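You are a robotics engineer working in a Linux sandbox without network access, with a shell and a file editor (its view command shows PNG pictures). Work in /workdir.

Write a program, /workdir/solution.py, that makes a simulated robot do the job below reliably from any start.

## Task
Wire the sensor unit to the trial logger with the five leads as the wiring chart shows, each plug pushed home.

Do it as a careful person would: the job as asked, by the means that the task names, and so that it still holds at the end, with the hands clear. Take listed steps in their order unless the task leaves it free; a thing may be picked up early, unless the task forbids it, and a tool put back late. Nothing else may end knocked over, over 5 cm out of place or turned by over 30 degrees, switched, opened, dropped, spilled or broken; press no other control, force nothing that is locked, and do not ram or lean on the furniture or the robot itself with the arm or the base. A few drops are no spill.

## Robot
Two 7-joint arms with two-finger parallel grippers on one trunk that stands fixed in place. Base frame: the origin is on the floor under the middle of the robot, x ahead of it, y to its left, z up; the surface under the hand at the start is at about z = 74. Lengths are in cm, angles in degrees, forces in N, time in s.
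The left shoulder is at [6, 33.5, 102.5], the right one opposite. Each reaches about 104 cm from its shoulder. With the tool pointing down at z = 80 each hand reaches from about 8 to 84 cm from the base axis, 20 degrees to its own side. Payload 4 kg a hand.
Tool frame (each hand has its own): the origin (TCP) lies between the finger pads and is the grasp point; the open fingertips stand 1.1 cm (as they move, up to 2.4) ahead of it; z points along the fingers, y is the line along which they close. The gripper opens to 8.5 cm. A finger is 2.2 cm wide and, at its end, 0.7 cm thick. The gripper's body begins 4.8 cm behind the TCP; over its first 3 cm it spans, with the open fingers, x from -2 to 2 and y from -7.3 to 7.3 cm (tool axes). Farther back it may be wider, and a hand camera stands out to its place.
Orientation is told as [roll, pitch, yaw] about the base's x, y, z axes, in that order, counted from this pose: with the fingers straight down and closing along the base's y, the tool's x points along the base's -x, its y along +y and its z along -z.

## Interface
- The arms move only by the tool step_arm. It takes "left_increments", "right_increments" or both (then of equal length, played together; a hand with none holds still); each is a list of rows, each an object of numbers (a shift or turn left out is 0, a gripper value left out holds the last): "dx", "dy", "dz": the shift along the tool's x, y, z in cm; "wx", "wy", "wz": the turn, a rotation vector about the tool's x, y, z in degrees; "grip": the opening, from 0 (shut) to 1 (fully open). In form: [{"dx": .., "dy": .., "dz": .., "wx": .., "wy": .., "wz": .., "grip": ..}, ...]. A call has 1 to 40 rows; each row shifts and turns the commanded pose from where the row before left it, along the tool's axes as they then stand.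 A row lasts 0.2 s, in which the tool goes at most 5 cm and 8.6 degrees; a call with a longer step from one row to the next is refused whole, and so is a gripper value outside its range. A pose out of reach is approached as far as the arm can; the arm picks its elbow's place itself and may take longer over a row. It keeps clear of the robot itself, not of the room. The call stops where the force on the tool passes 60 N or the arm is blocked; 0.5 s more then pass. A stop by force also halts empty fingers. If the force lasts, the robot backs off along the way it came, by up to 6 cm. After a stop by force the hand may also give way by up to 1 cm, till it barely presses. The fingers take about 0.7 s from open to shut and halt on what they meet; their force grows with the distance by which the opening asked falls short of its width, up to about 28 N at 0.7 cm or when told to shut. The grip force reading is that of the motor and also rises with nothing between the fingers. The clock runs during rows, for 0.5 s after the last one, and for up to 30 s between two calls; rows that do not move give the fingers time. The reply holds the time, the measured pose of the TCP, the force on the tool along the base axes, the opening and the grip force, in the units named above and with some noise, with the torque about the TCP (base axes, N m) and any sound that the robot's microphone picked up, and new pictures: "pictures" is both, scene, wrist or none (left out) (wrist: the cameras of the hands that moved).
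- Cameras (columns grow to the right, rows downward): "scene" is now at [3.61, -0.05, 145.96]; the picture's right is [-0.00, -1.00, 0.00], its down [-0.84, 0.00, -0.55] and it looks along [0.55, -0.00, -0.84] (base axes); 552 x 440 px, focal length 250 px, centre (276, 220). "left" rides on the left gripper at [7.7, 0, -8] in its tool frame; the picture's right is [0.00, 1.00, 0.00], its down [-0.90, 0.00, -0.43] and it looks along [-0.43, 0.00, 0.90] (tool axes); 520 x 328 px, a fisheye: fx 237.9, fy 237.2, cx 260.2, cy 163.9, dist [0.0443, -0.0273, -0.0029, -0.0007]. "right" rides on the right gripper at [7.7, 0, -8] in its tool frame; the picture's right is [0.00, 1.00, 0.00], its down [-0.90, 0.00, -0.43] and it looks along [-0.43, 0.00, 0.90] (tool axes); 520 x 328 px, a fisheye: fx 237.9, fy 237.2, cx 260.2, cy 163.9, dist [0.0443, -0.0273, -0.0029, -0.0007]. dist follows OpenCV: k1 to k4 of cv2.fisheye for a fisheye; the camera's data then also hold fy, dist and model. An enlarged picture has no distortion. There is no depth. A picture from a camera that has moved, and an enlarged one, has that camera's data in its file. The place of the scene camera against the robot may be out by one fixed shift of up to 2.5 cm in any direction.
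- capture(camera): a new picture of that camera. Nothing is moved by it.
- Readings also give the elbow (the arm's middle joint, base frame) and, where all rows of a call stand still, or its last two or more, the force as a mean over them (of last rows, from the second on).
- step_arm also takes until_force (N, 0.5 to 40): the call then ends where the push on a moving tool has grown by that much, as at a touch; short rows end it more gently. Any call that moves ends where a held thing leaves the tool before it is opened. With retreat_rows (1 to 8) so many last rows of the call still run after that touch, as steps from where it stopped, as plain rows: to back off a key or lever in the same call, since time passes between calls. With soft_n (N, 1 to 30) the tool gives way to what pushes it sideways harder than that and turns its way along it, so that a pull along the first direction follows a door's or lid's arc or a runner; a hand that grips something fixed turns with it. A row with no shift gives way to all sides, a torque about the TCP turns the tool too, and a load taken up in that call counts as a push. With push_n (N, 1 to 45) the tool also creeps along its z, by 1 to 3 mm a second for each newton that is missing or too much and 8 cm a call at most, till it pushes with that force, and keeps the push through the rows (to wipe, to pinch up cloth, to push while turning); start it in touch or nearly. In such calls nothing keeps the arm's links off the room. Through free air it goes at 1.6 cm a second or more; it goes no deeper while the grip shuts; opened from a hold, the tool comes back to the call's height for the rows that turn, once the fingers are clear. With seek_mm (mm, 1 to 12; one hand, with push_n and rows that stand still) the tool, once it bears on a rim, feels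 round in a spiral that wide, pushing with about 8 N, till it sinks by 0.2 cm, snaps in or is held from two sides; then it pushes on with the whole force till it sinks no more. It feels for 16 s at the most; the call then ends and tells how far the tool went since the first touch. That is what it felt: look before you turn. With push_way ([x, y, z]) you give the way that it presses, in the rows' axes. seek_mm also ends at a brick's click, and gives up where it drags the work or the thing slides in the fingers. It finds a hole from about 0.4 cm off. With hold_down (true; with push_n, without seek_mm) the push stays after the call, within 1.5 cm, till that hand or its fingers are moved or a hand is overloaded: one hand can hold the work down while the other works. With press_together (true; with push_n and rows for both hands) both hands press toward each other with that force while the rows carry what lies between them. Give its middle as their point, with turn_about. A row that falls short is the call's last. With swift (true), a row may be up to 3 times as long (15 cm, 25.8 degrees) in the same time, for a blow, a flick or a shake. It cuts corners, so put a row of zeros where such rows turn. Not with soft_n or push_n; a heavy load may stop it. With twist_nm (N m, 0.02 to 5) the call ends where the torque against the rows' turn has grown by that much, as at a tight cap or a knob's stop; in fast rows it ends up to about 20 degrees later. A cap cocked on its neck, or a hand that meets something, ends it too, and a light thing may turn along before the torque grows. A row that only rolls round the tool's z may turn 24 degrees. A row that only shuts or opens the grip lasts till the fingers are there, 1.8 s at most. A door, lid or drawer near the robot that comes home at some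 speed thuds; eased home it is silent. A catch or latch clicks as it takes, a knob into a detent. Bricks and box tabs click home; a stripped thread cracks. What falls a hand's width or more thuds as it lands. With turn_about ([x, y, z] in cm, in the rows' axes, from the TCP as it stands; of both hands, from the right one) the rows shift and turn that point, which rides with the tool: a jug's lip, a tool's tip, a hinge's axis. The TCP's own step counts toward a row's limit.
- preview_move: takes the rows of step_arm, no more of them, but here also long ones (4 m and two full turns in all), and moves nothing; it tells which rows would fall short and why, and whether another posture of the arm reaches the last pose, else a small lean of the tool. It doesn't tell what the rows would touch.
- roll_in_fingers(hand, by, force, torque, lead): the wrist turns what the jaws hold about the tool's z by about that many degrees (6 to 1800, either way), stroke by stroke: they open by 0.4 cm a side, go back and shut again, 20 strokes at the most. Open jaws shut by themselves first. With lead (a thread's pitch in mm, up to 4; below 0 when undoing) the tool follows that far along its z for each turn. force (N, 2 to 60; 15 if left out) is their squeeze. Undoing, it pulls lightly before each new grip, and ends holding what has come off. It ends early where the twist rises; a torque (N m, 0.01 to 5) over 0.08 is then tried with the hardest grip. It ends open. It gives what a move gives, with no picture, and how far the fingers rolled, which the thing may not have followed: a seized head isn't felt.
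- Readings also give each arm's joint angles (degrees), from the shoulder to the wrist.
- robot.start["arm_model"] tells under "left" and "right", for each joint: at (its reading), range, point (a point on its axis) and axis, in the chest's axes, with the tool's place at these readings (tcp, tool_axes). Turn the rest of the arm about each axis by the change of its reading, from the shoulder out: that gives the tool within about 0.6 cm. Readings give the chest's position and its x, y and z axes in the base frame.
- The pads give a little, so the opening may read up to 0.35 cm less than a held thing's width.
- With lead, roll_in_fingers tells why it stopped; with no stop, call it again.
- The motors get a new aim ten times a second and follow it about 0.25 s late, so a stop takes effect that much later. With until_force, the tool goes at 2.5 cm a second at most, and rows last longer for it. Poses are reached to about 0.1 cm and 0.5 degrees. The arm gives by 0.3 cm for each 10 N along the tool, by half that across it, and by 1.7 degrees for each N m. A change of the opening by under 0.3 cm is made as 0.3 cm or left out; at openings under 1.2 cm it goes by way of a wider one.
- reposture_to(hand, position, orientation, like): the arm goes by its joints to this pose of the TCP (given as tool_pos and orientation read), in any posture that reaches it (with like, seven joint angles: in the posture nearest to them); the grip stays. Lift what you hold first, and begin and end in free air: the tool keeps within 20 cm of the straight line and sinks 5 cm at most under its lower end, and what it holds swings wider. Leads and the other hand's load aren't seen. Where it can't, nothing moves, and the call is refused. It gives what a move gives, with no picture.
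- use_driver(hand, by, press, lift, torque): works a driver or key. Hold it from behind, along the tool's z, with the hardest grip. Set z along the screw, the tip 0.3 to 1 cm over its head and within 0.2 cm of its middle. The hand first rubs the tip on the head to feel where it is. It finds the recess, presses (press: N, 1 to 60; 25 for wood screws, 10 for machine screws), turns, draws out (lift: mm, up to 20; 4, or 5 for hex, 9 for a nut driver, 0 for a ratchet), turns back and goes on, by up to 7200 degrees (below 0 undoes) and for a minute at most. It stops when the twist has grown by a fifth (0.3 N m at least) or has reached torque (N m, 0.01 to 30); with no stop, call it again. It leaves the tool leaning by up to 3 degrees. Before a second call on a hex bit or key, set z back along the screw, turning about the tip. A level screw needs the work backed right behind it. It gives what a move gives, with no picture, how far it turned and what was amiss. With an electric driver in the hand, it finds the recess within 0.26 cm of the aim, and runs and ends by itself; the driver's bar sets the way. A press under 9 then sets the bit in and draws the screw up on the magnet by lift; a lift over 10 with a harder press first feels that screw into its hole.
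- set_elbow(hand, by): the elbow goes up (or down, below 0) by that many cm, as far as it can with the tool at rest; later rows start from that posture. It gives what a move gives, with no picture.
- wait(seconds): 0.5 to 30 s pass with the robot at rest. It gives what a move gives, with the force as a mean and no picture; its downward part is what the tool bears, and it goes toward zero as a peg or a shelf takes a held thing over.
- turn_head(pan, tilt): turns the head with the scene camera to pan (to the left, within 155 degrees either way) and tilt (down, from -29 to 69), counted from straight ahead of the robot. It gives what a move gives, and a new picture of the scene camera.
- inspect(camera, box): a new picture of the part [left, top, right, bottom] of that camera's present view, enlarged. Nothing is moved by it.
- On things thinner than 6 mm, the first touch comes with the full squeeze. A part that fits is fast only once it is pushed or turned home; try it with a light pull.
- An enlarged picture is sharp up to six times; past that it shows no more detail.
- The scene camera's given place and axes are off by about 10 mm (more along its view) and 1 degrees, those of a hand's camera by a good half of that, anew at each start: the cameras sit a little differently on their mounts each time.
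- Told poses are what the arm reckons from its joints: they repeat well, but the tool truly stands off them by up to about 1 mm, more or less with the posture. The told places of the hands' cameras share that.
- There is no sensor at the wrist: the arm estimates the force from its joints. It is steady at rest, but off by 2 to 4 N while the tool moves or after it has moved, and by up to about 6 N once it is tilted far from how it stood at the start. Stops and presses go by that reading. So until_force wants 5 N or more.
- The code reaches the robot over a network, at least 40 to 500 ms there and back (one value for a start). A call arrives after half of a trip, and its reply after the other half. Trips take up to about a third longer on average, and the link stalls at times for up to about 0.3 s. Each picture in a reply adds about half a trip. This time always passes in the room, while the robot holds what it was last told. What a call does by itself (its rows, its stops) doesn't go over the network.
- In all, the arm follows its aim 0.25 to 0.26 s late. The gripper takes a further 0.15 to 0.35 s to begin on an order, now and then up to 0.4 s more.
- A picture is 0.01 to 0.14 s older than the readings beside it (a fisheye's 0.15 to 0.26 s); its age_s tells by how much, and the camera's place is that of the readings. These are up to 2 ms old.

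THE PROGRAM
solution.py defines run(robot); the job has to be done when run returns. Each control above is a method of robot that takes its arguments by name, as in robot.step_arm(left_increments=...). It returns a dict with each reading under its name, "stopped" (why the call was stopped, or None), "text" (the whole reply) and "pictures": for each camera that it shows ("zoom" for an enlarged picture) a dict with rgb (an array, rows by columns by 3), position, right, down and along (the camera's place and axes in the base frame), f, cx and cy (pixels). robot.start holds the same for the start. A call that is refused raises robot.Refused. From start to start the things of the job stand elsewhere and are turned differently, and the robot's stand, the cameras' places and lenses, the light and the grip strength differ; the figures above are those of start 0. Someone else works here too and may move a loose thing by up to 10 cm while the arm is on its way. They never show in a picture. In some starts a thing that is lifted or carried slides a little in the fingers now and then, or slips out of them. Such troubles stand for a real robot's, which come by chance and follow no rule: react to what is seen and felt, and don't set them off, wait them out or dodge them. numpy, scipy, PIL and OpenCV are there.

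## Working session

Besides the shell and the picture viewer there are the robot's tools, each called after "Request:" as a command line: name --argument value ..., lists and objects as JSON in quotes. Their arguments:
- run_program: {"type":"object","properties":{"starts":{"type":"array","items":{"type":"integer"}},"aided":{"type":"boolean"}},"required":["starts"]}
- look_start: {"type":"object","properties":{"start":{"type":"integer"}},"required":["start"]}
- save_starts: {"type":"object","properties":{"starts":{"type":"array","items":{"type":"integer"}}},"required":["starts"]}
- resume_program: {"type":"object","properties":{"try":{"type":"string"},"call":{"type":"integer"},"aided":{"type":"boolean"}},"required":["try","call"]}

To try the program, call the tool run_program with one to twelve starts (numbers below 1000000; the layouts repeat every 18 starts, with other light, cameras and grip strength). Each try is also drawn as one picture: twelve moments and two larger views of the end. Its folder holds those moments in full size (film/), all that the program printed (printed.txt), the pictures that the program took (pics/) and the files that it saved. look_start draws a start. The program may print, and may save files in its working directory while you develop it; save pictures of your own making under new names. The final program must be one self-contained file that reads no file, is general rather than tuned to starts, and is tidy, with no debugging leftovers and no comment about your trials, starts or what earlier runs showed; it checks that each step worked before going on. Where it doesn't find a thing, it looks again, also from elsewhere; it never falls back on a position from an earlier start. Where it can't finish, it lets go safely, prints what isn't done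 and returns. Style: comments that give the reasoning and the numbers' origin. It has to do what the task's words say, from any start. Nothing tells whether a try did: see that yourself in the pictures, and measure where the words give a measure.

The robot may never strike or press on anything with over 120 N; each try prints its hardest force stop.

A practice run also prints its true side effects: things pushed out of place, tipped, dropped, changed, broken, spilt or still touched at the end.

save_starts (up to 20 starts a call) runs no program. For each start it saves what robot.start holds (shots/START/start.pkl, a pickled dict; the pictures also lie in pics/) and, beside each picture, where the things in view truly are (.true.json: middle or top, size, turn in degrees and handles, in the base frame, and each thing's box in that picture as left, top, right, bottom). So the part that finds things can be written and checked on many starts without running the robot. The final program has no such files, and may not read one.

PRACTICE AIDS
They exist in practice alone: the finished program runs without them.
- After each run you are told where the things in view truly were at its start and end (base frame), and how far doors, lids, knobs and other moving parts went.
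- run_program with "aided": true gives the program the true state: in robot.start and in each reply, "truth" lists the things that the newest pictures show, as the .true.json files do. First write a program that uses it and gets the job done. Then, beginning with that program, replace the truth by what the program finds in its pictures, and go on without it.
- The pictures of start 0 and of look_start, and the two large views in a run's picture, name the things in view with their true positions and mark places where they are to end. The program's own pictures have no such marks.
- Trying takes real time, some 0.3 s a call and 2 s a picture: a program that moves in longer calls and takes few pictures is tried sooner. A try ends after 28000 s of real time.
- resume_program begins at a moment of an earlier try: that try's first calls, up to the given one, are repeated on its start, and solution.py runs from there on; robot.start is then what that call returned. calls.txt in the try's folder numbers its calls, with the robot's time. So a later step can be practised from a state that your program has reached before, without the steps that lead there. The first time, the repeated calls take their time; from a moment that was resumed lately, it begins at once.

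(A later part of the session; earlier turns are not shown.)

```bash
cd /workdir && cat src/p9_job.py src/p3_plug.py
```

```text
# ---------------------------------------------------------------------------
# The order of work
# ---------------------------------------------------------------------------
class Job(Hands):
    def __init__(self, robot):
        super().__init__(robot)
        self.attempts = Counter()
        self.field = None                          # the places at which plugs may be laid

    # --- Finding room for a plug ---------------------------------------------------------------
    def mark_field(self):
        """The leads lie on the table, so it reaches at least as far as they do."""
        plugs = np.array([plug.middle for colour in COLOURS for plug in self.table.plugs(colour)[:2]] + [self.middle])
        (near, right, _), (_, left, _) = plugs.min(0), plugs.max(0)
        self.field = corners_of(np.arange(near + 3, self.middle[0] - BOX_HALF_WIDTH, 1.5),
                                np.arange(right - 3, left + 3, 1.5), [self.height + BARREL_RADIUS])

    def has_room(self, plug, spare):
        held = leaning_hold(plug.colour, 50.0)
        return self.fits(pose_holding(held, plug), opening_for(held) + 2 * spare)

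    def is_crowded(self, plug):
        return self.table.crowding(plug) > 0.08    # cm^2, which is 0.2 cm of a cord

    def hindrance(self, plug, socket):
        """A cost for how a lead's second plug will fare while the first goes to that socket. The cord
        turns it away from the socket and drags it nearer, perhaps against a box."""
        away = (plug.middle - socket) * [1, 1, 0]
        drag = max(0, np.linalg.norm(away) - SLACK_REACH)
        left = Plug(plug.colour, plug.middle - drag * unit(away), unit(away) + (0.3 if drag else 1) * plug.axis)
        snags = self.gap(np.linspace(plug.middle, left.at(-3), 6)).min() < 2.5
        return drag / 2 + 40 * (not self.has_room(left, 1)) + 100 * snags

    def clear_places(self, colour, anchor, nearest, farthest, cost_of):
        """The best places for a plug, well apart, that leave room for the fingers. The cord comes
        from `anchor`; it is stiff, so it has to stay nearly in line or it would turn the plug back."""
        room, places, kept = self.table.room(colour), [], []
        for middle, bend in itertools.product(self.field, (-24, -12, 0, 12, 24)):
            if nearest < level_distance(middle, anchor) < farthest:
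                place = Plug(colour, middle, heading(azimuth_of(middle - anchor) + bend))
                short = np.maximum(0, [3.5, 3.5, 1.5] - self.table.along(room, place.at([-2, 0, 3.5])))
                if short[:2].max() < 1.3 and self.gap(place.at([-2, TIP])).min() > 4:
                    places.append((0.3 * abs(bend) + 6 * short.sum() + cost_of(place), place))
        for cost, place in sorted(places, key=first):
            if cost < np.inf and len(kept) < 14 and all(level_distance(place.at(3), other.at(3)) > 3 for other in kept):
                kept.append(place)
        return kept

    def try_shift(self, plug, places, under=None):
        """Moves a plug to the first of the places to which a hand can bring it."""
        for place in places:
            plan = self.plan_shift(plug, place)
            if plan:
                self.shift(plug, place, plan, under)
                return True
        return False

    # --- Things to do with a lead; each returns whether it was possible -------------------------
    def tether(self, lead, which):
        """Where the cord of the plug for that box comes from."""
        other = lead.plugs.get(1 - which)
        return other.middle if other else self.socket(lead.colour, 1 - which) + 5 * UP

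    def try_plugging(self, lead, which, plan):
        self.plug_in(lead.plugs[which], which, plan)
        return True

    def try_laying_anew(self, lead, which):
        """Moves a plug to a near place from which it can well be plugged in."""
        plug, anchor, socket = lead.plugs[which], self.tether(lead, which), self.socket(lead.colour, 1 - which)
        both = len(lead.plugs) == 2
        # A cord on the table is not shortened, as it would buckle toward the boxes.
        reach = ((min(level_distance(plug.middle, anchor), LEAD_LENGTH - 2) - 1, LEAD_LENGTH + 3) if both
                 else (SLACK_REACH - 12, SLACK_REACH + 1))

        def cost_of(place):
            distance = level_distance(place.middle, plug.middle)
            if not 3 < distance < 30 or not self.has_room(place, 2):
                return np.inf
            # The arms take best what points sideways.
            return (distance + 0.1 * abs(abs(azimuth_of(place.axis)) - 90)
                    + (self.hindrance(place, socket) / 2 if both else 0.5 * max(0, 28 - level_distance(place.middle, anchor))))

        ways = {}
        plans = ((self.plan_plugging(place, which, anchor, ways, (50.0, 60.0)), place)
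                 for place in self.clear_places(lead.colour, anchor, *reach, cost_of))
        return self.try_shift(plug, (place for rank, (plan, place) in enumerate(plans)
                                     if plan and plan.cost < HANDY - 35 + 6 * rank))

    def try_freeing(self, lead, which):
        """Swings a cord out from under a box by one of its plugs, and draws it straight."""
        plug, anchor = lead.plugs[which], self.tether(lead, which)

        def cost_of(place):
            clearance = self.boxes[lead.under].distance(np.linspace(anchor, place.middle, 25)).min()
            return level_distance(place.middle, plug.middle) + 10 * max(0, 2.5 - clearance)

        return self.try_shift(plug, self.clear_places(lead.colour, anchor, LEAD_LENGTH - 2, LEAD_LENGTH + 5, cost_of), lead.under)

    def try_searching(self, _):
        self.look_closer()
        return True

    def try_dragging(self, lead, which):
        """Draws a lead along by 15 cm or more, to bring its other plug out into view."""
        plug = lead.plugs[which]
        return self.try_shift(plug, self.clear_places(lead.colour, plug.at(-20), 35, 45, lambda place: -self.gap(place.middle)))

    def try_unplugging(self, lead, which):
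        """The same for a lead whose one plug is in."""
        socket = self.socket(lead.colour, which)
        self.unplug(lead.colour, which, self.clear_places(lead.colour, socket, 32, 48, lambda place: -self.gap(place.middle)))
        return True

    # --- What comes next -----------------------------------------------------------------------
    def sight_lead(self, colour):
        """A cord under a box is freed while the boxes are still bare, and a begun lead is finished.
        Then those on top go first, so that none is dragged along, and of these the one nearest the
        robot, which makes room for laying the others anew."""
        free = [which for which in (0, 1) if (colour, which) not in self.plugged]
        leftward = self.boxes[0].middle - self.boxes[1].middle
        plugs = sorted(self.loose_plugs(colour)[:len(free)], key=lambda plug: -plug.middle @ leftward)
        lateness, under = 0 if len(free) == 1 else 600, None
        if len(plugs) == 2:
            cord = self.table.trace(*plugs)
            # The feet stand a little way in from the walls. A cord that was behind one may still hug
            # it unseen, so it has to show clear of the box. One that was free cannot get behind one.
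            if self.pinned.get(colour, True):
                under = self.table.box_over(cord, 0.8 if colour in self.pinned else -0.8)
                self.pinned[colour] = under is not None
            lateness = 100 + 200 * self.table.is_covered(colour, cord) - self.gap(cord).mean() if under is None else -200
        setbacks = sum(count for (_, other, *_), count in self.attempts.items() if other == colour)
        return Lead(lateness + 80 * max(0, setbacks - 7), colour, dict(zip(free, plugs)), under)

    def options(self, lead):
        """What might be done with a lead, as (cost, action, its arguments after the lead). Each earlier
        attempt at an action adds 30 to its cost."""
        colour, plugs = lead.colour, lead.plugs
        begun = [which for which in (0, 1) if (colour, which) in self.plugged]
        if lead.under is not None:
            return [(-self.boxes[lead.under].local(plug.middle)[1], self.try_freeing, (which,)) for which, plug in plugs.items()]
        if len(plugs) + len(begun) < 2:
            return ([(0, self.try_searching, ())] + [(10, self.try_dragging, (which,)) for which in plugs]
                    + [(10, self.try_unplugging, (which,)) for which in begun])
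        options = []
        for which, plug in plugs.items():
            other = plugs.get(1 - which)
            awkward = self.is_crowded(plug) or not self.has_room(plug, 0)
            hindrance = self.hindrance(plug, self.socket(colour, 1 - which)) if other else 0
            options.append((38 - 8 * awkward - hindrance / 20, self.try_laying_anew, (which,)))
            plan = self.plan_plugging(plug, which, self.tether(lead, which), {})
            if plan:
                cost = (plan.cost / 20 + 70 * (plan.cost > HANDY) + 120 * self.is_crowded(plug)
                        + (self.hindrance(other, self.socket(colour, which)) if other else 0))
                options.append((cost, self.try_plugging, (which, plan)))
        return options

    def advance(self, lead):
        """Does the best thing that is possible with a lead and has not failed five times."""
        options = []
        for cost, action, arguments in self.options(lead):
            key = action.__name__, lead.colour, *arguments[:1]
            if self.attempts[key] < 5:
                options.append((cost + 30 * self.attempts[key], key, action, arguments))
        self.glimpsed = []                         # whatever is done now may move them
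        for _, key, action, arguments in sorted(options, key=first):
            self.attempts[key] += 1
            if action(lead, *arguments):
                return True
            self.attempts[key] -= 1
        return False

    def recheck(self):
        """Later work may have tugged at a plug. The head measures them all to about 0.2 cm, and a hand
        goes to see one that is in doubt. Returns whether there was such a one."""
        for which, box in enumerate(self.boxes):
            picture = self.head.enlarge(box.corners(2))
            for colour in [colour for colour, k in self.plugged if k == which]:
                rise = measure_rise(picture, colour, self.socket(colour, which))
                allowed = 1 if self.plugged[colour, which] else 3
                doubtful = rise is None or abs(rise) > 0.22 or not self.plugged[colour, which]
                if doubtful and self.attempts["revisit", which, colour] < allowed:
                    self.attempts["revisit", which, colour] += 1
                    self.revisit(colour, which)
                    return True
        return False

    def step(self):
        """Does one thing; returns False when nothing is left that can be done."""
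        leads = [self.sight_lead(colour) for colour in COLOURS if not {(colour, 0), (colour, 1)} <= set(self.plugged)]
        return any(self.advance(lead) for lead in sorted(leads, key=first)) or self.recheck()

    def withdraw(self):
        """Lets go, and takes both arms out of the head's view; the one nearer the robot goes first."""
        for arm in sorted(self.arms, key=lambda arm: arm.pose[0]):
            if arm.read("finger_force") > 2:
                arm.grip(arm.read("width") + 1.2)
            if not arm.is_at(arm.rest_pose):
                self.rest(arm)

    def attempt(self, action, *arguments):
        """The action's result, or None if it went wrong. Either way the hands end up clear."""
        try:
            return action(*arguments)
        except (Trouble, self.robot.Refused) as trouble:
            print(f"Setback: {trouble}.")
            return None
        finally:
            self.withdraw()

    def work(self):
        for arm in self.arms:                      # out to the side at the height at which they start
            arm.move(np.r_[arm.rest_pose[0] - 6, arm.side * 45, arm.pose[2:]])
        self.withdraw()
        # The head's picture spans 83 degrees: from the top of the chart to the table's near edge.
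        for pan, tilt in ((0, 52), (0, 52), (8, 47), (-8, 56)):
            if self.chart is None:
                self.attempt(self.survey, pan, tilt)
        if self.chart is None:
            return
        self.mark_field()
        while self.attempt(self.step) is not False:
            self.look()

    def report(self):
        if self.chart is None:
            print("Not done: the boxes and the wiring chart could not be made out, so no lead is in.")
            return
        for colour, (which, name) in itertools.product(COLOURS, enumerate(("sensor unit", "trial logger"))):
            if not self.plugged.get((colour, which)):
                print(f"Not done: the {colour} lead is not {'home in' if (colour, which) in self.plugged else 'in'} the {name}.")


def run(robot):
    job = Job(robot)
    try:
        job.work()
    finally:
        job.report()


# ---------------------------------------------------------------------------
# Plugs and cords
# ---------------------------------------------------------------------------
TIP = BARREL_LENGTH / 2 + PIN_LENGTH      # from the barrel's middle


class Plug:
    """`middle` is the middle of the barrel and `axis` points from there to the pin's tip."""

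    def __init__(self, colour, middle, axis):
        self.colour, self.middle, self.axis = colour, np.array(middle, float), unit(axis)

    def at(self, along):
        return self.middle + np.asarray(along, float)[..., None] * self.axis

    def outline(self, eye, with_pin):
        """The edges of barrel, sleeve and pin as seen from `eye`, for fit_outline."""
        to_eye = eye - self.middle
        near = to_eye - (to_eye @ self.axis) * self.axis
        gap, near = np.linalg.norm(near), unit(near)
        across = np.cross(self.axis, near)
        half, points, directions = BARREL_LENGTH / 2, [], []
        tail = -half - SLEEVE_LENGTH
        for ends, radii, count in (((-half + 0.15, half - 0.15), (BARREL_RADIUS,) * 2, 14),
                                   ((-half - 0.2, tail + 0.2), (0.38, 0.30), 3),
                                   ((half + 0.5, TIP - 0.4), (PIN_RADIUS,) * 2, 9))[:2 + with_pin]:
            radius = np.linspace(*radii, count)[:, None]
            for side in (-1, 1):
                points.append(self.at(np.linspace(*ends, count)) + radius * (side * across + radius / gap * near))
                directions.append(np.tile(self.axis, (count, 1)))
        # An end that faces the eye shows the far half of its rim, and the foot of what stands on
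        # it; an end that faces away shows the near half of its rim.
        for along, radius, foot, outer, inner in ((half, BARREL_RADIUS, PIN_RADIUS, (35, 45, 55), (5, 15)),
                                                  (-half, BARREL_RADIUS, SLEEVE_RADIUS, (45, 52, 59), (6, 18)),
                                                  (tail, 0.27, CORD_RADIUS, (), (6, 18, 30)),
                                                  (TIP, TIP_RADIUS, None, (6, 18, 30, 42), ()))[:3 + with_pin]:
            facing = (to_eye @ self.axis - along) * along > 0
            for angles, rim, size in ((outer, -near if facing else near, radius),
                                      (inner, near, foot if facing else radius)):
                if angles:
                    cos, sin, _ = heading(np.outer([-1, 1], angles).ravel()).T[..., None]
                    points.append(self.at(along) + size * (cos * rim + sin * across))
                    directions.append(cos * across - sin * rim)
        return np.vstack(points), np.vstack(directions)


def fit_plug(pictures, plug, shifts, turns, pivot=0.0, with_pin=True):
    """Refines a plug's pose. It may be off by the three `shifts` (vectors, cm) and the two `turns`
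    (rotation vectors, degrees) about the point `pivot` cm along it. Also returns the share of
    its outline that was seen."""
    def posed(x):
        axis = Rotation.from_rotvec(x[3:] @ np.array(turns), degrees=True).apply(plug.axis)
        return Plug(plug.colour, plug.at(pivot) + x[:3] @ np.array(shifts) - pivot * axis, axis)

    x, found = fit_outline(pictures, lambda x, eye: posed(x).outline(eye, with_pin), np.ones(5))
    return posed(x), found.mean(1).min()


def measure_rise(picture, colour, socket):
    """How far the plug in a socket stands above home, or None if none is seen there."""
    home = socket + BARREL_LENGTH / 2 * UP
    toward = unit((picture.position - socket) * [1, 1, 0])
    across = np.cross(UP, toward)
    plug, seen = fit_plug([picture], Plug(colour, home + 0.5 * UP, -UP), [UP, 0.02 * toward, 0.12 * across],
                          [2 * toward, across], pivot=BARREL_LENGTH / 2, with_pin=False)
    return plug.middle[2] - home[2] if seen > 0.6 else None


# Each lead's colour beside that of the table top, which cancels light and colour cast: with
# l = log(colour / table), the values are l(red) - l(green), l(blue) - l(green) and the largest l.
TINTS = {"red": (0.85, 0.08, 0.0), "blue": (-0.45, 0.72, 0.25), "yellow": (0.09, -0.94, 0.17),
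         "green": (-0.73, -0.30, -0.1), "white": (-0.08, 0.16, 0.55)}


def colour_maps(rgb, table):
    """For each lead, how much of its colour each cell has (0 to 1); also how black it is."""
    level = np.log((rgb + 4) / (table + 4))
    hue = level[..., [0, 2]] - level[..., 1:2]
    light = level.max(-1)
    maps = {}
    for colour, tint in TINTS.items():
        tint = np.float32(tint[:2])
        if colour == "white":
            maps[colour] = (np.clip(level[..., 2] / 0.25 - 0.6, 0, 1)
                            * np.clip(3 - np.linalg.norm(hue - tint, axis=-1) / 0.12, 0, 1))
        else:
            share = hue @ tint / (tint @ tint)
            astray = np.linalg.norm(hue - share[..., None] * tint, axis=-1) / np.maximum(share, 0.1)
            maps[colour] = (np.clip(share / 0.35 - 0.7, 0, 1) * np.clip(3 - astray / 0.2, 0, 1)
                            * np.clip(light / 0.3 + 4, 0, 1))
    maps["black"] = np.clip(-light / 0.6 - 0.5, 0, 1)
    return {name: values.astype(np.float32) for name, values in maps.items()}


def find_plugs(plan, maps, colour):
    """Plugs of that colour that lie on the plan, best first, as (score, plug). A plug is a
    barrel-sized patch with none of its colour beside it or ahead, and a black sleeve behind."""
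    own = maps[colour]
    blobs = blur(own, 0.55 / plan.step) - blur(own, 1.6 / plan.step)
    size = 2 * int(1.2 / plan.step) + 1
    rows, columns = np.nonzero((blobs == cv2.dilate(blobs, np.ones((size, size), np.uint8))) & (blobs > 0.17))
    azimuths = np.arange(0, 360, 5.0)
    shifts = np.array([(x, y, 0) for x in np.arange(-0.6, 0.7, 0.2) for y in np.arange(-0.6, 0.7, 0.2)])
    found = []
    for k in np.argsort(-blobs[rows, columns])[:25]:
        middles = plan.place((columns[k], rows[k])) + shifts

        def mean(image, alongs, acrosses):
            along, across = (g.ravel()[:, None] for g in np.meshgrid(alongs, acrosses))
            offsets = along * heading(azimuths)[:, None] + across * heading(azimuths + 90)[:, None]
            cells = plan.cell(middles[:, None, None] + offsets).astype(np.float32)
            return cv2.remap(image, cells.reshape(-1, len(along), 2), None, cv2.INTER_LINEAR).mean(1)

        body = np.linspace(-1.35, 1.35, 5)
        score = (mean(own, body, [-0.45, 0, 0.45]) - mean(own, body, [-1.15, 1.15]) - mean(own, [2.1, 2.6], [-0.5, 0.5])
                 - 0.5 * mean(own, [-2.1], [-0.4, 0, 0.4]) + 0.5 * mean(maps["black"], [-1.95, -2.3], [-0.1, 0.1])
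                 + 0.2 * (mean(own, [-3.0, -3.5, -4.0], [0]) - mean(own, [3.0, 3.5, 4.0], [0]))) / 1.7
        shift, azimuth = divmod(int(score.argmax()), len(azimuths))
        found.append((float(score.max()), Plug(colour, middles[shift], heading(azimuths[azimuth]))))
    kept = []
    for score, plug in sorted(found, key=lambda item: -item[0]):
        if all(np.linalg.norm(plug.middle - other.middle) > 2 for _, other in kept):
            kept.append((score, plug))
    return kept
```

```bash
cd /workdir && cat src/p7_bench.py hooks.py
```

```text
# ---------------------------------------------------------------------------
# Grips
# ---------------------------------------------------------------------------
# For plugging in, a lying plug is taken with the hand leaning along it. Turned upright, it then
# hangs clear of the gripper's body, is pushed largely along the fingers and is in full view of
# the hand's camera. Other leans than the first serve where the wrist or the elbow is at its end.
LEANS = {50.0: 0, 60.0: 8, 40.0: 15}               # degrees: cost
GRIP_DEPTH = 0.55         # of the fingers' lower corner under the plug's axis: 0.15 cm over the table
GRIP_MARGIN = 1.0         # of the fingers from the barrel's front, as it slips about 0.5 cm when pushed
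PIVOT = -0.8              # from the barrel's middle to where the pads touch it in that hold
RELEASE_OPENING = 2.2     # clears both the barrel and the plugs in the next sockets
CLOSE_UP = [160, 104, 360, 304]                    # the part of a hand picture round the held plug
# Turn (to the arm's own side), lean and distance of the views from which a box is measured.
VIEWS = (90, 35, 25), (40, 30, 19), (110, 50, 19), (150, -5, 22), (185, -25, 18), (70, 15, 26), (120, 10, 19), (20, 10, 24)
HANDY = 160               # plans that cost more strain the joints, so the plug is rather laid anew
LEAD_LENGTH = CORD_LENGTH + 2 * SLEEVE_LENGTH + BARREL_LENGTH      # between the barrels' middles
SLACK_REACH = 33.0        # from a socket, over the table: what is left of a cord that arches down from it


def leaning_hold(colour, lean):
    """The plug in the tool frame, as it is meant to be held for plugging in."""
    axis = heading(0, lean)
    ahead = GRIP_MARGIN + 2 * FINGER_HALF_WIDTH * axis[0] - BARREL_LENGTH / 2
    return Plug(colour, [-FINGER_HALF_WIDTH, 0, FINGER_END] + GRIP_DEPTH * np.cross([0, 1, 0], axis) + ahead * axis, axis)


def shifting_holds(colour):
    """For shifting a plug it is held from straight above, with the fingertips over any cords: by
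    the barrel's sides or, where a wall leaves no room for that, by its ends above pin and sleeve."""
    return ([Plug(colour, [0, 0, FINGER_END - 0.3], [sense, 0, 0]) for sense in (1, -1)],
            [Plug(colour, [-0.6, 0, FINGER_END + 0.1], [0, sense, 0]) for sense in (1, -1)])


def width_of(held):
    return BARREL_LENGTH if abs(held.axis[1]) > 0.7 else 2 * BARREL_RADIUS


def opening_for(held):
    """Before the grip: a little room on both sides, and least where the fingers stand by a wall."""
    return width_of(held) + (0.8 if abs(held.axis[0]) == 1 else 1.4)


def tilted(held, degrees):
    """The hold after the plug has turned between the pads, its tip toward the camera's side."""
    axis = Rotation.from_euler("y", degrees, degrees=True).apply(held.axis)
    return Plug(held.colour, held.at(PIVOT) - PIVOT * axis, axis)


def pose_holding(held, plug):
    """The pose in which the held plug lies level where `plug` does."""
    return pose_with(held.middle, plug.middle, azimuth_of(plug.axis) + azimuth_of(held.axis), elevation_of(held.axis))


def upright_pose(held, tip, turn):
    """The pose in which the held plug points straight down with its tip at that place."""
    return pose_with(held.at(TIP), tip, turn, np.degrees(np.arctan2(held.axis[2], held.axis[0])) - 90)


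def corner_pose(place, turn, lean):
    """The pose that brings the fingertips' corner on the camera's side to that place."""
    return pose_with([FINGER_HALF_WIDTH, 0, FINGER_END], place, turn, lean)


def drawn_back(pose, distance):
    return shifted(pose, -distance * tool_axes(*pose[3:])[:, 2])


def way_down(grasp):
    """From high over a plug, by a pose from which the camera sees it ahead of the fingers."""
    return [shifted(grasp, 13 * UP), shifted(grasp, 7 * UP - 0.06 * grasp[4] * heading(grasp[3])), grasp]


def way_across(grasp, drop):
    """Over other plugs to a new place. The hand turns late, when it is clear of any wall."""
    drop = np.r_[drop[:3], grasp[3] + wrap(drop[3] - grasp[3]), drop[4]]
    return [shifted(pose, 2 * UP) for pose in (grasp, np.r_[(grasp + drop)[:3] / 2, grasp[3:]], drop)]


def way_in(held, socket, turn, back, lean):
    """From in front of a socket to just over it, and on to where the plug is home."""
    front = upright_pose(held, socket + back * heading(turn) + 6 * UP, turn) + [0, 0, lean / 10, 0, lean]
    return [front, upright_pose(held, socket + 0.8 * UP, turn), upright_pose(held, socket - 4 * UP, turn)]


def first(entry):
    return entry[0]


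def level_distance(a, b):
    return float(np.linalg.norm((a - b)[:2]))


def travel_cost(start, goal):
    change = np.abs(goal - start)
    return 0.1 * change.max(-1) + 0.03 * change.sum(-1)


# The routes lead to the plug and on to the socket; the settings are those of way_in.
Plugging = namedtuple("Plugging", "cost arm held fetch carry settings")
# `plugs` are the loose ones that are seen, by the index of the box that each is meant for;
# `under` is the index of a box that stands over the cord.
Lead = namedtuple("Lead", "lateness colour plugs under")


# ---------------------------------------------------------------------------
# The bench and the robot's ways about it
# ---------------------------------------------------------------------------
class Bench:
    def __init__(self, robot):
        self.robot = robot
        self.arms = [Arm(robot, hand) for hand in SIDE]
        self.head = self.chart = self.table = None
        self.boxes = []                            # the sensor unit, then the logger
        self.height = TABLE_GUESS
        self.plugged = {}                          # (colour, box index): whether it is known to be home
        self.glimpsed = []                         # plugs that only a hand's camera has shown
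        self.pinned = {}                           # colour: whether a box stood over its cord when last seen

    def socket(self, colour, which):
        return self.boxes[which].socket(self.chart[colour][which])

    def other(self, arm):
        return self.arms[arm is self.arms[0]]

    @property
    def middle(self):
        return (self.boxes[0].middle + self.boxes[1].middle) / 2

    # --- Moving about --------------------------------------------------------------------------
    def gap(self, points):
        """How far each point keeps from the boxes, their plugs and the chart. The chart stands
        4 cm or more behind the boxes, leans back by over 30 degrees and is under 32 cm high."""
        height = points[..., 2] - self.height
        if not self.boxes:
            return np.maximum(60 - points[..., 0], height - 32)
        right, back, up = np.moveaxis([box.local(points) for box in self.boxes], -1, 0)
        chart = np.max([BOX_HALF_WIDTH + 4 + height / 2 - back.min(0), height - 32, np.abs(right).min(0) - 32], 0)
        rows = np.max([np.abs(right) - 2 * PITCH - 1, np.abs(back) - 1, up - 7], 0)
        return np.min([chart, *rows[list({which for _, which in self.plugged})],
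                       *(box.distance(points) for box in self.boxes)], 0)

    def fits(self, pose, opening, margin=0.25):
        return self.gap(pose[:3] + hand_shape(opening) @ tool_axes(*pose[3:]).T).min() > margin

    def route(self, arm, start, goal, tether=None):
        """The cost of the best way between two postures, and the postures that lead along it. It
        goes straight or by one of many random detours, well over the table, clear of the boxes,
        the cords over them, the trunk and the other hand, and within a cord's length of `tether`."""
        middles = (start + goal) / 2 + np.random.default_rng(0).normal(size=(140, 7)) * np.linspace(0, 50, 140)[:, None]
        middles = middles[np.r_[True, np.isfinite(arm.linkage.strain(middles[1:]))]]
        paths = np.concatenate([np.linspace(start, middles, 7, axis=1), np.linspace(middles, goal, 7, axis=1)[:, 1:]], 1)
        tcp, tool, _, _ = arm.linkage.forward(paths.reshape(-1, 7))
        points = (tcp[:, None] + hand_shape(3.0, False) @ tool.transpose(0, 2, 1)).reshape(len(paths), 13, -1, 3)
        tcp = tcp.reshape(len(paths), 13, 3)
        other = self.other(arm)
        measures = [(points[..., 2].min(2), self.height + 12, 2), (self.gap(points).min(2), 3, 1),
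                    (np.hypot(points[..., 0], points[..., 1]).min(2), 25, 2), (arm.side * tcp[..., 1], -25, 3),
                    (distance_to_segment(points, other.pose[:3], other.pose[:3] - 35 * other.axes[:, 2]).min(2), 14, 1)]
        if self.plugged:                           # the cords arch up to 20 cm over the sockets
            ends = self.boxes[0].socket(0), self.boxes[1].socket(4)
            beside = distance_to_segment(points[..., :2], ends[0][:2], ends[1][:2]) - 6
            measures.append((np.maximum(beside, points[..., 2] - ends[0][2] - 20).min(2), 0, 1.5))
        if tether is not None:
            measures.append((-np.linalg.norm(tcp - tether, axis=2), 3 - CORD_LENGTH, 1))
        # Where an end of the way itself falls short of a bound, the way may do so by a little more.
        good = np.all([values.min(1) > min(bound, values[0, [0, -1]].min() - leeway)
                       for values, bound, leeway in measures], 0)
        cost = (travel_cost(start, middles) + travel_cost(middles, goal) + 3 * (np.arange(len(paths)) > 0)
                + 0.15 * np.linalg.norm(np.diff(tcp, axis=1), axis=2).sum(1))
        best = np.where(good, cost, np.inf).argmin()
        return (cost[best], [middles[best], goal] if best else [goal]) if good.any() else (np.inf, None)

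    def route_to(self, arm, way):
        """The cost and the route to the best posture from which rows can go on along a way."""
        postures, cost = arm.linkage.postures(way)
        best = np.inf, None
        for k in np.argsort(cost + travel_cost(arm.posture, postures))[:4]:
            travel, route = self.route(arm, arm.posture, postures[k])
            if cost[k] + travel < best[0]:
                best = cost[k] + travel, route
        return best

    def rest(self, arm):
        """Up out of the cords' way and to the resting pose, if need be by way of a few rows."""
        for _ in range(5):
            if arm.pose[2] < self.height + 12:
                arm.move(np.r_[arm.pose[:2], self.height + 14, arm.pose[3:]])
            _, route = self.route(arm, arm.posture, REST_JOINTS)
            if route:
                with suppress(Trouble):
                    return arm.swing(route, arm.rest_pose)
            toward = arm.rest_pose - arm.pose
            toward[3] = wrap(toward[3])
            arm.move(arm.pose + np.clip(toward, [-15, -15, -2, -20, -20], [15, 15, 12, 20, 20]))

    # --- Getting to know the bench -------------------------------------------------------------
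    def refine_box(self, which, pictures, mount):
        """Sets a box's pose by its rings, and returns which sockets were seen free."""
        sightings = [(picture, 0, index, pixel) for picture in pictures
                     for index, pixel in sight_rings(picture, self.boxes[which])]
        if sightings:
            self.boxes[which], = solve_sightings(sightings, [self.boxes[which]], mount, np.zeros(6), [0.3, 0.3, 0.07, 1])[1]
        return {index for _, _, index, _ in sightings}

    def find_boxes(self):
        top = self.height + BOX_HEIGHT
        whole = self.head.enlarge(corners_of((40, 90), (-50, 50), (top,)))
        rows = find_rows(whole, Plan([65, 0, top], -90, (55, 30), 0.2))
        close = self.head.enlarge([box.corners(4) for _, box, _ in rows])
        rows = find_rows(close, Plan((rows[0][1].middle + rows[1][1].middle) / 2, -90, (36, 20), 0.15))
        if min(score for score, _, _ in rows) < 0.25 or rows[0][2] == rows[1][2]:
            raise Trouble("the two boxes were not found")
        self.boxes = [box for _, box, red in sorted(rows, key=lambda row: not row[2])]
        for which in (0, 1):
            self.refine_box(which, [close], self.head.mount)
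            self.boxes[which].learn_print([close])

    def calibrate_hand(self, arm, which):
        """Looks at a box's rings from several sides. That gives both the box's pose and the true
        place of the hand's camera, which is told to only about 1 cm."""
        sightings = []
        guess = box = self.boxes[which]
        for turn, lean, distance in VIEWS:
            if len(sightings) >= 19:               # four views are enough
                break
            pose = viewing_pose(box.middle, arm.side * turn, lean, distance)
            _, route = self.route_to(arm, [pose, pose])
            if not route or not self.fits(pose, 4.0, 1.5):
                continue
            arm.swing(route, pose)
            picture = arm.picture()
            # Until the camera's place is known, the box may seem nearer or farther than it is.
            seen, match = max((track_box([picture], box.moved(box.middle + rise * UP, box.yaw), 5, 4.5)
                               for rise in np.arange(-2, 2.1, 0.5)), key=lambda result: result[1])
            new = [(picture, 0, index, pixel) for index, pixel in sight_rings(picture, seen)]
            if match > 0.4 and len(new) >= 3:
                sightings += new
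                arm.mount, (box,), miss = solve_sightings(
                    sightings, [guess], np.zeros(6), [0.6, 0.6, 0.9, 0.6, 0.6, 0.6], [3, 3, 0.2, 3])
                if miss > 0.6:
                    raise Trouble("a box moved while it was measured")
        if len(sightings) < 13:
            raise Trouble(f"the {arm.hand} hand saw too little of the sockets")
        self.boxes[which] = box

    def calibrate_head(self):
        """Sets the head camera's place by the measured rings; returns the labels' shapes."""
        pictures = [self.head.enlarge(box.corners(2)) for box in self.boxes]
        sightings = [(picture, which, index, pixel) for which, picture in enumerate(pictures)
                     for index, pixel in sight_rings(picture, track_box([picture], self.boxes[which], 5, 4.5)[0])]
        if len(sightings) < 7:
            raise Trouble("the head saw too little of the sockets")
        mount, boxes, miss = solve_sightings(sightings, self.boxes, np.zeros(6), [1.5, 1.5, 2, 1, 1, 1], [0.08] * 3 + [0.2])
        if miss > 1 or max(np.linalg.norm(new.middle - old.middle) for new, old in zip(boxes, self.boxes)) > 0.5:
            raise Trouble("a box moved while it was measured")
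        self.head.mount = mount
        for picture, box in zip(pictures, self.boxes):
            box.learn_print([picture.remounted(mount)])
        return [read_labels([picture.remounted(mount)], box) for picture, box in zip(pictures, self.boxes)]

    def study_chart(self, labels):
        wide = self.head.enlarge(self.middle + corners_of((5, 30), (-40, 40), (0, 30)))
        swatches = np.array(list(find_swatches(wide, self.table.colour, self.boxes).values()))
        # The words reach 0.8 swatch widths to the sides, and the white row may lie above or below.
        low, high = swatches.min((0, 1)), swatches.max((0, 1))
        margin = (high - low) * [0.9, 0.4]
        close = self.head.enlarge(wide.position + wide.rays(np.array([low - margin, high + margin])) * 100)
        self.chart = read_chart(close, find_swatches(close, self.table.colour, self.boxes), labels)

    def survey(self, pan, tilt):
        self.head, self.boxes = Head(self.robot, pan, tilt), []
        self.find_boxes()
        for which, arm in enumerate(self.arms):
            arm.grip(FULL_OPENING)
            self.calibrate_hand(arm, which)
            self.rest(arm)
        # A box may stand on a cord, so one height alone does not tell the table's.
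        self.height = float(np.median([box.middle[2] - BOX_HEIGHT for box in self.boxes] + [TABLE_GUESS]))
        labels = self.calibrate_head()
        self.look()
        self.study_chart(labels)

    def table_from(self, pictures, plan):
        return Table(pictures, plan, self.boxes, [self.socket(*end) for end in self.plugged])

    def table_plan(self):
        """From 14 cm behind the sockets to past the table's edge, some 40 cm before them."""
        return Plan([self.middle[0] - 15, self.middle[1], self.height + BARREL_RADIUS], -90, (56, 29), 0.125)

    def look(self):
        """With both arms at rest: the boxes and the table anew, as anything may have been moved."""
        plan = self.table_plan()
        pictures = [self.head.enlarge(plan.middle + corners_of((-27, 29), (y - 18, y + 18), [0])) for y in (0, 34, -34)]
        for which, box in enumerate(self.boxes):
            seen, match = follow_box(pictures, box)
            if match > 0.35 and (level_distance(seen.middle, box.middle) > 0.6 or abs(seen.yaw - box.yaw) > 3):
                self.boxes[which] = seen
                self.pinned = {colour: True for colour in self.pinned if self.pinned[colour]}
        self.table = self.table_from(pictures, plan)

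    def look_closer(self):
        """The hands look down from beside the boxes, which shows what these hide from the head."""
        for arm, box in zip(self.arms, self.boxes):
            poses = [viewing_pose(box.point(-14 * arm.side, -6), arm.side * turn, lean, 42)
                     for turn, lean in ((90, 20), (130, 10), (50, 25))]
            _, route, pose = min(((*self.route_to(arm, [pose, pose]), pose) for pose in poses), key=first)
            if route:
                arm.grip(FULL_OPENING)
                arm.swing(route, pose)
                table = self.table_from([arm.picture()], self.table_plan())
                self.glimpsed += [plug for colour in COLOURS for plug in table.plugs(colour)]
                self.rest(arm)

    def loose_plugs(self, colour):
        plugs = self.table.plugs(colour)
        for plug in self.glimpsed:
            if plug.colour == colour and all(level_distance(plug.middle, other.middle) > 4 for other in plugs):
                plugs.append(plug)
        return plugs

    def sight_box(self, arm, which):
        """Sets a box's pose from the hand before it, and returns the picture."""
        picture = arm.picture()
        seen, match = follow_box([picture], self.boxes[which])
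        if match < 0.35:                           # a top full of plugs still matches by 0.5
            raise Trouble("the box is not where it was")
        self.boxes[which] = seen
        self.refine_box(which, [picture], arm.mount)
        return picture


# ======================= development hooks =======================
import time as _time, traceback as _tb, json as _json
_LOG = open("log.txt", "w")
def log(*a):
    print(*a, file=_LOG, flush=True)
def _f(v):
    if isinstance(v, Plug): return f"<{v.colour} {np.round(v.middle,2).tolist()} az{azimuth_of(v.axis):.1f} el{elevation_of(v.axis):.1f}>"
    if isinstance(v, Box): return f"<box {np.round(v.middle,2).tolist()} {v.yaw:.1f}>"
    if isinstance(v, Lead): return f"L({v.lateness:.0f} {v.colour} {_f(v.plugs)} {v.under})"
    if callable(v) and hasattr(v, "__name__"): return v.__name__
    if isinstance(v, list) and v and all(isinstance(x, np.ndarray) and x.size == 7 for x in v): return _f(v[-1]) + "v" * (len(v) - 1)
    if isinstance(v, Arm): return v.hand
    if isinstance(v, (Picture, Plan)): return "."
    if isinstance(v, np.ndarray): return str(np.round(v, 2).tolist() if v.size != 7 else np.round(v).astype(int).tolist()).replace(' ', '') if v.size < 8 else "arr"
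    if isinstance(v, (list, tuple)): return "[" + " ".join(_f(x) for x in v[:12]) + "]"
    if isinstance(v, dict) and any(isinstance(k, tuple) for k in v): return "{}"
    if isinstance(v, dict): return "{" + " ".join(f"{k}:{_f(x)}" for k, x in v.items()) + "}"
    if isinstance(v, (float, np.floating)): return f"{v:.2f}"
    return str(v)
_LIMIT = 720
class _Spy:
    def __init__(s, robot):
        s._r = robot; s.start = robot.start; s.Refused = robot.Refused; s.n = 0; s.p = 0; s.colour = "?"
    def __getattr__(s, name):
        def call(**k):
            try: r = getattr(s._r, name)(**k)
            except s.Refused as e:
                log("   REFUSED", name, e); raise
            s.n += 1
            if s.n > _LIMIT: raise RuntimeError('call limit')
            s.p = s.p + len(r.get("pictures") or {})
            hand = k.get("hand") or next((h for h in SIDE if h + "_increments" in k), None)
            extra = [l for l in r["text"].split("\n") if l and not l.startswith(("left_", "right_", "chest", "head", "clock", "left j", "right j"))]
            if name == "preview_move": log(f"   #{s.n} preview {hand}", r["text"][:130].replace("\n", " "))
            elif hand:
                if k.get(hand + "_increments") != [{}] or len(k) > 1:
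                    o = r[hand + "_orientation"]
                    log(f"   #{s.n} {name[:4]} t{r['clock']} {hand[0]} {r[hand+'_tool_pos']} o{o[1]},{o[2]} F{r[hand+'_contact_force']} w{r[hand+'_width']}/{r[hand+'_finger_force']} q{np.round(r[hand+'_joint angles']).astype(int).tolist()}".replace(", ", ","), " | ".join(extra)[:260])
            else: log(f"   #{s.n} {name} {k.get('camera','')} pic{s.p}")
            for t in r.get("truth") or []:
                if "plug" in t["name"] and t["name"].startswith(getattr(s, "colour", "?")) and t["foot_top_z"][1] > 76 and hand and name != "preview_move" and k.get(hand + "_increments") != [{}]:
                    log("        true", t["centre"], "tilt", t.get("tilt"))
            return r
        return call
def _wrap(owner, name, before=False):
    f = owner[name] if isinstance(owner, dict) else getattr(owner, name)
    static = not isinstance(owner, dict) and any(isinstance(vars(c).get(name), staticmethod) for c in owner.__mro__)
    def g(*a, **k):
        if before: log(">>", name, _f([x for x in a if not isinstance(x, (Job, Table)) and not hasattr(x, "__next__")]))
        try: r = f(*a, **k)
        except Trouble as e:
            log("!!", name, e); raise
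        if r is not None or not before: log("  =", name, _f(r))
        return r
    g.__name__ = name
    if isinstance(owner, dict): owner[name] = g
    else: setattr(owner, name, staticmethod(g) if static else g)
for _n in ("solve_sightings", "fit_plug", "read_chart", "measure_rise", "follow_box"): _wrap(globals(), _n)
for _n in """rest find_boxes calibrate_hand calibrate_head study_chart survey look look_closer sight_box take lay_down enter_socket push rake
 see_home leave_socket plug_in reach_socket revisit unplug shift tip_box try_laying_anew try_freeing try_searching try_dragging
 try_unplugging recheck""".split(): _wrap(Job, _n, True)
for _n in "measure_hold refine_box sight_lead sight_plug clear_places".split(): _wrap(Job, _n)
_opt = Job.options
def _opt2(self, lead):
    r = _opt(self, lead)
    log("  = options", lead.colour, " ".join(f"{a.__name__[4:]}{x[0] if x else ''}:{c:.0f}" for c, a, x in r),
        "crowd", _f([self.table.crowding(p) for p in lead.plugs.values()]))
    return r
Job.options = _opt2
_take = Job.take
def _take2(self, arm, p, plug, *a):
    self.robot.colour = plug.colour
    return _take(self, arm, p, plug, *a)
Job.take = _take2
_run = run
def run(robot):
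    t = _time.time()
    try: _run(_Spy(robot))
    except Exception:
        log(_tb.format_exc()); print(_tb.format_exc()[-200:])
    log("real", _time.time() - t, "cpu", _time.process_time())
```

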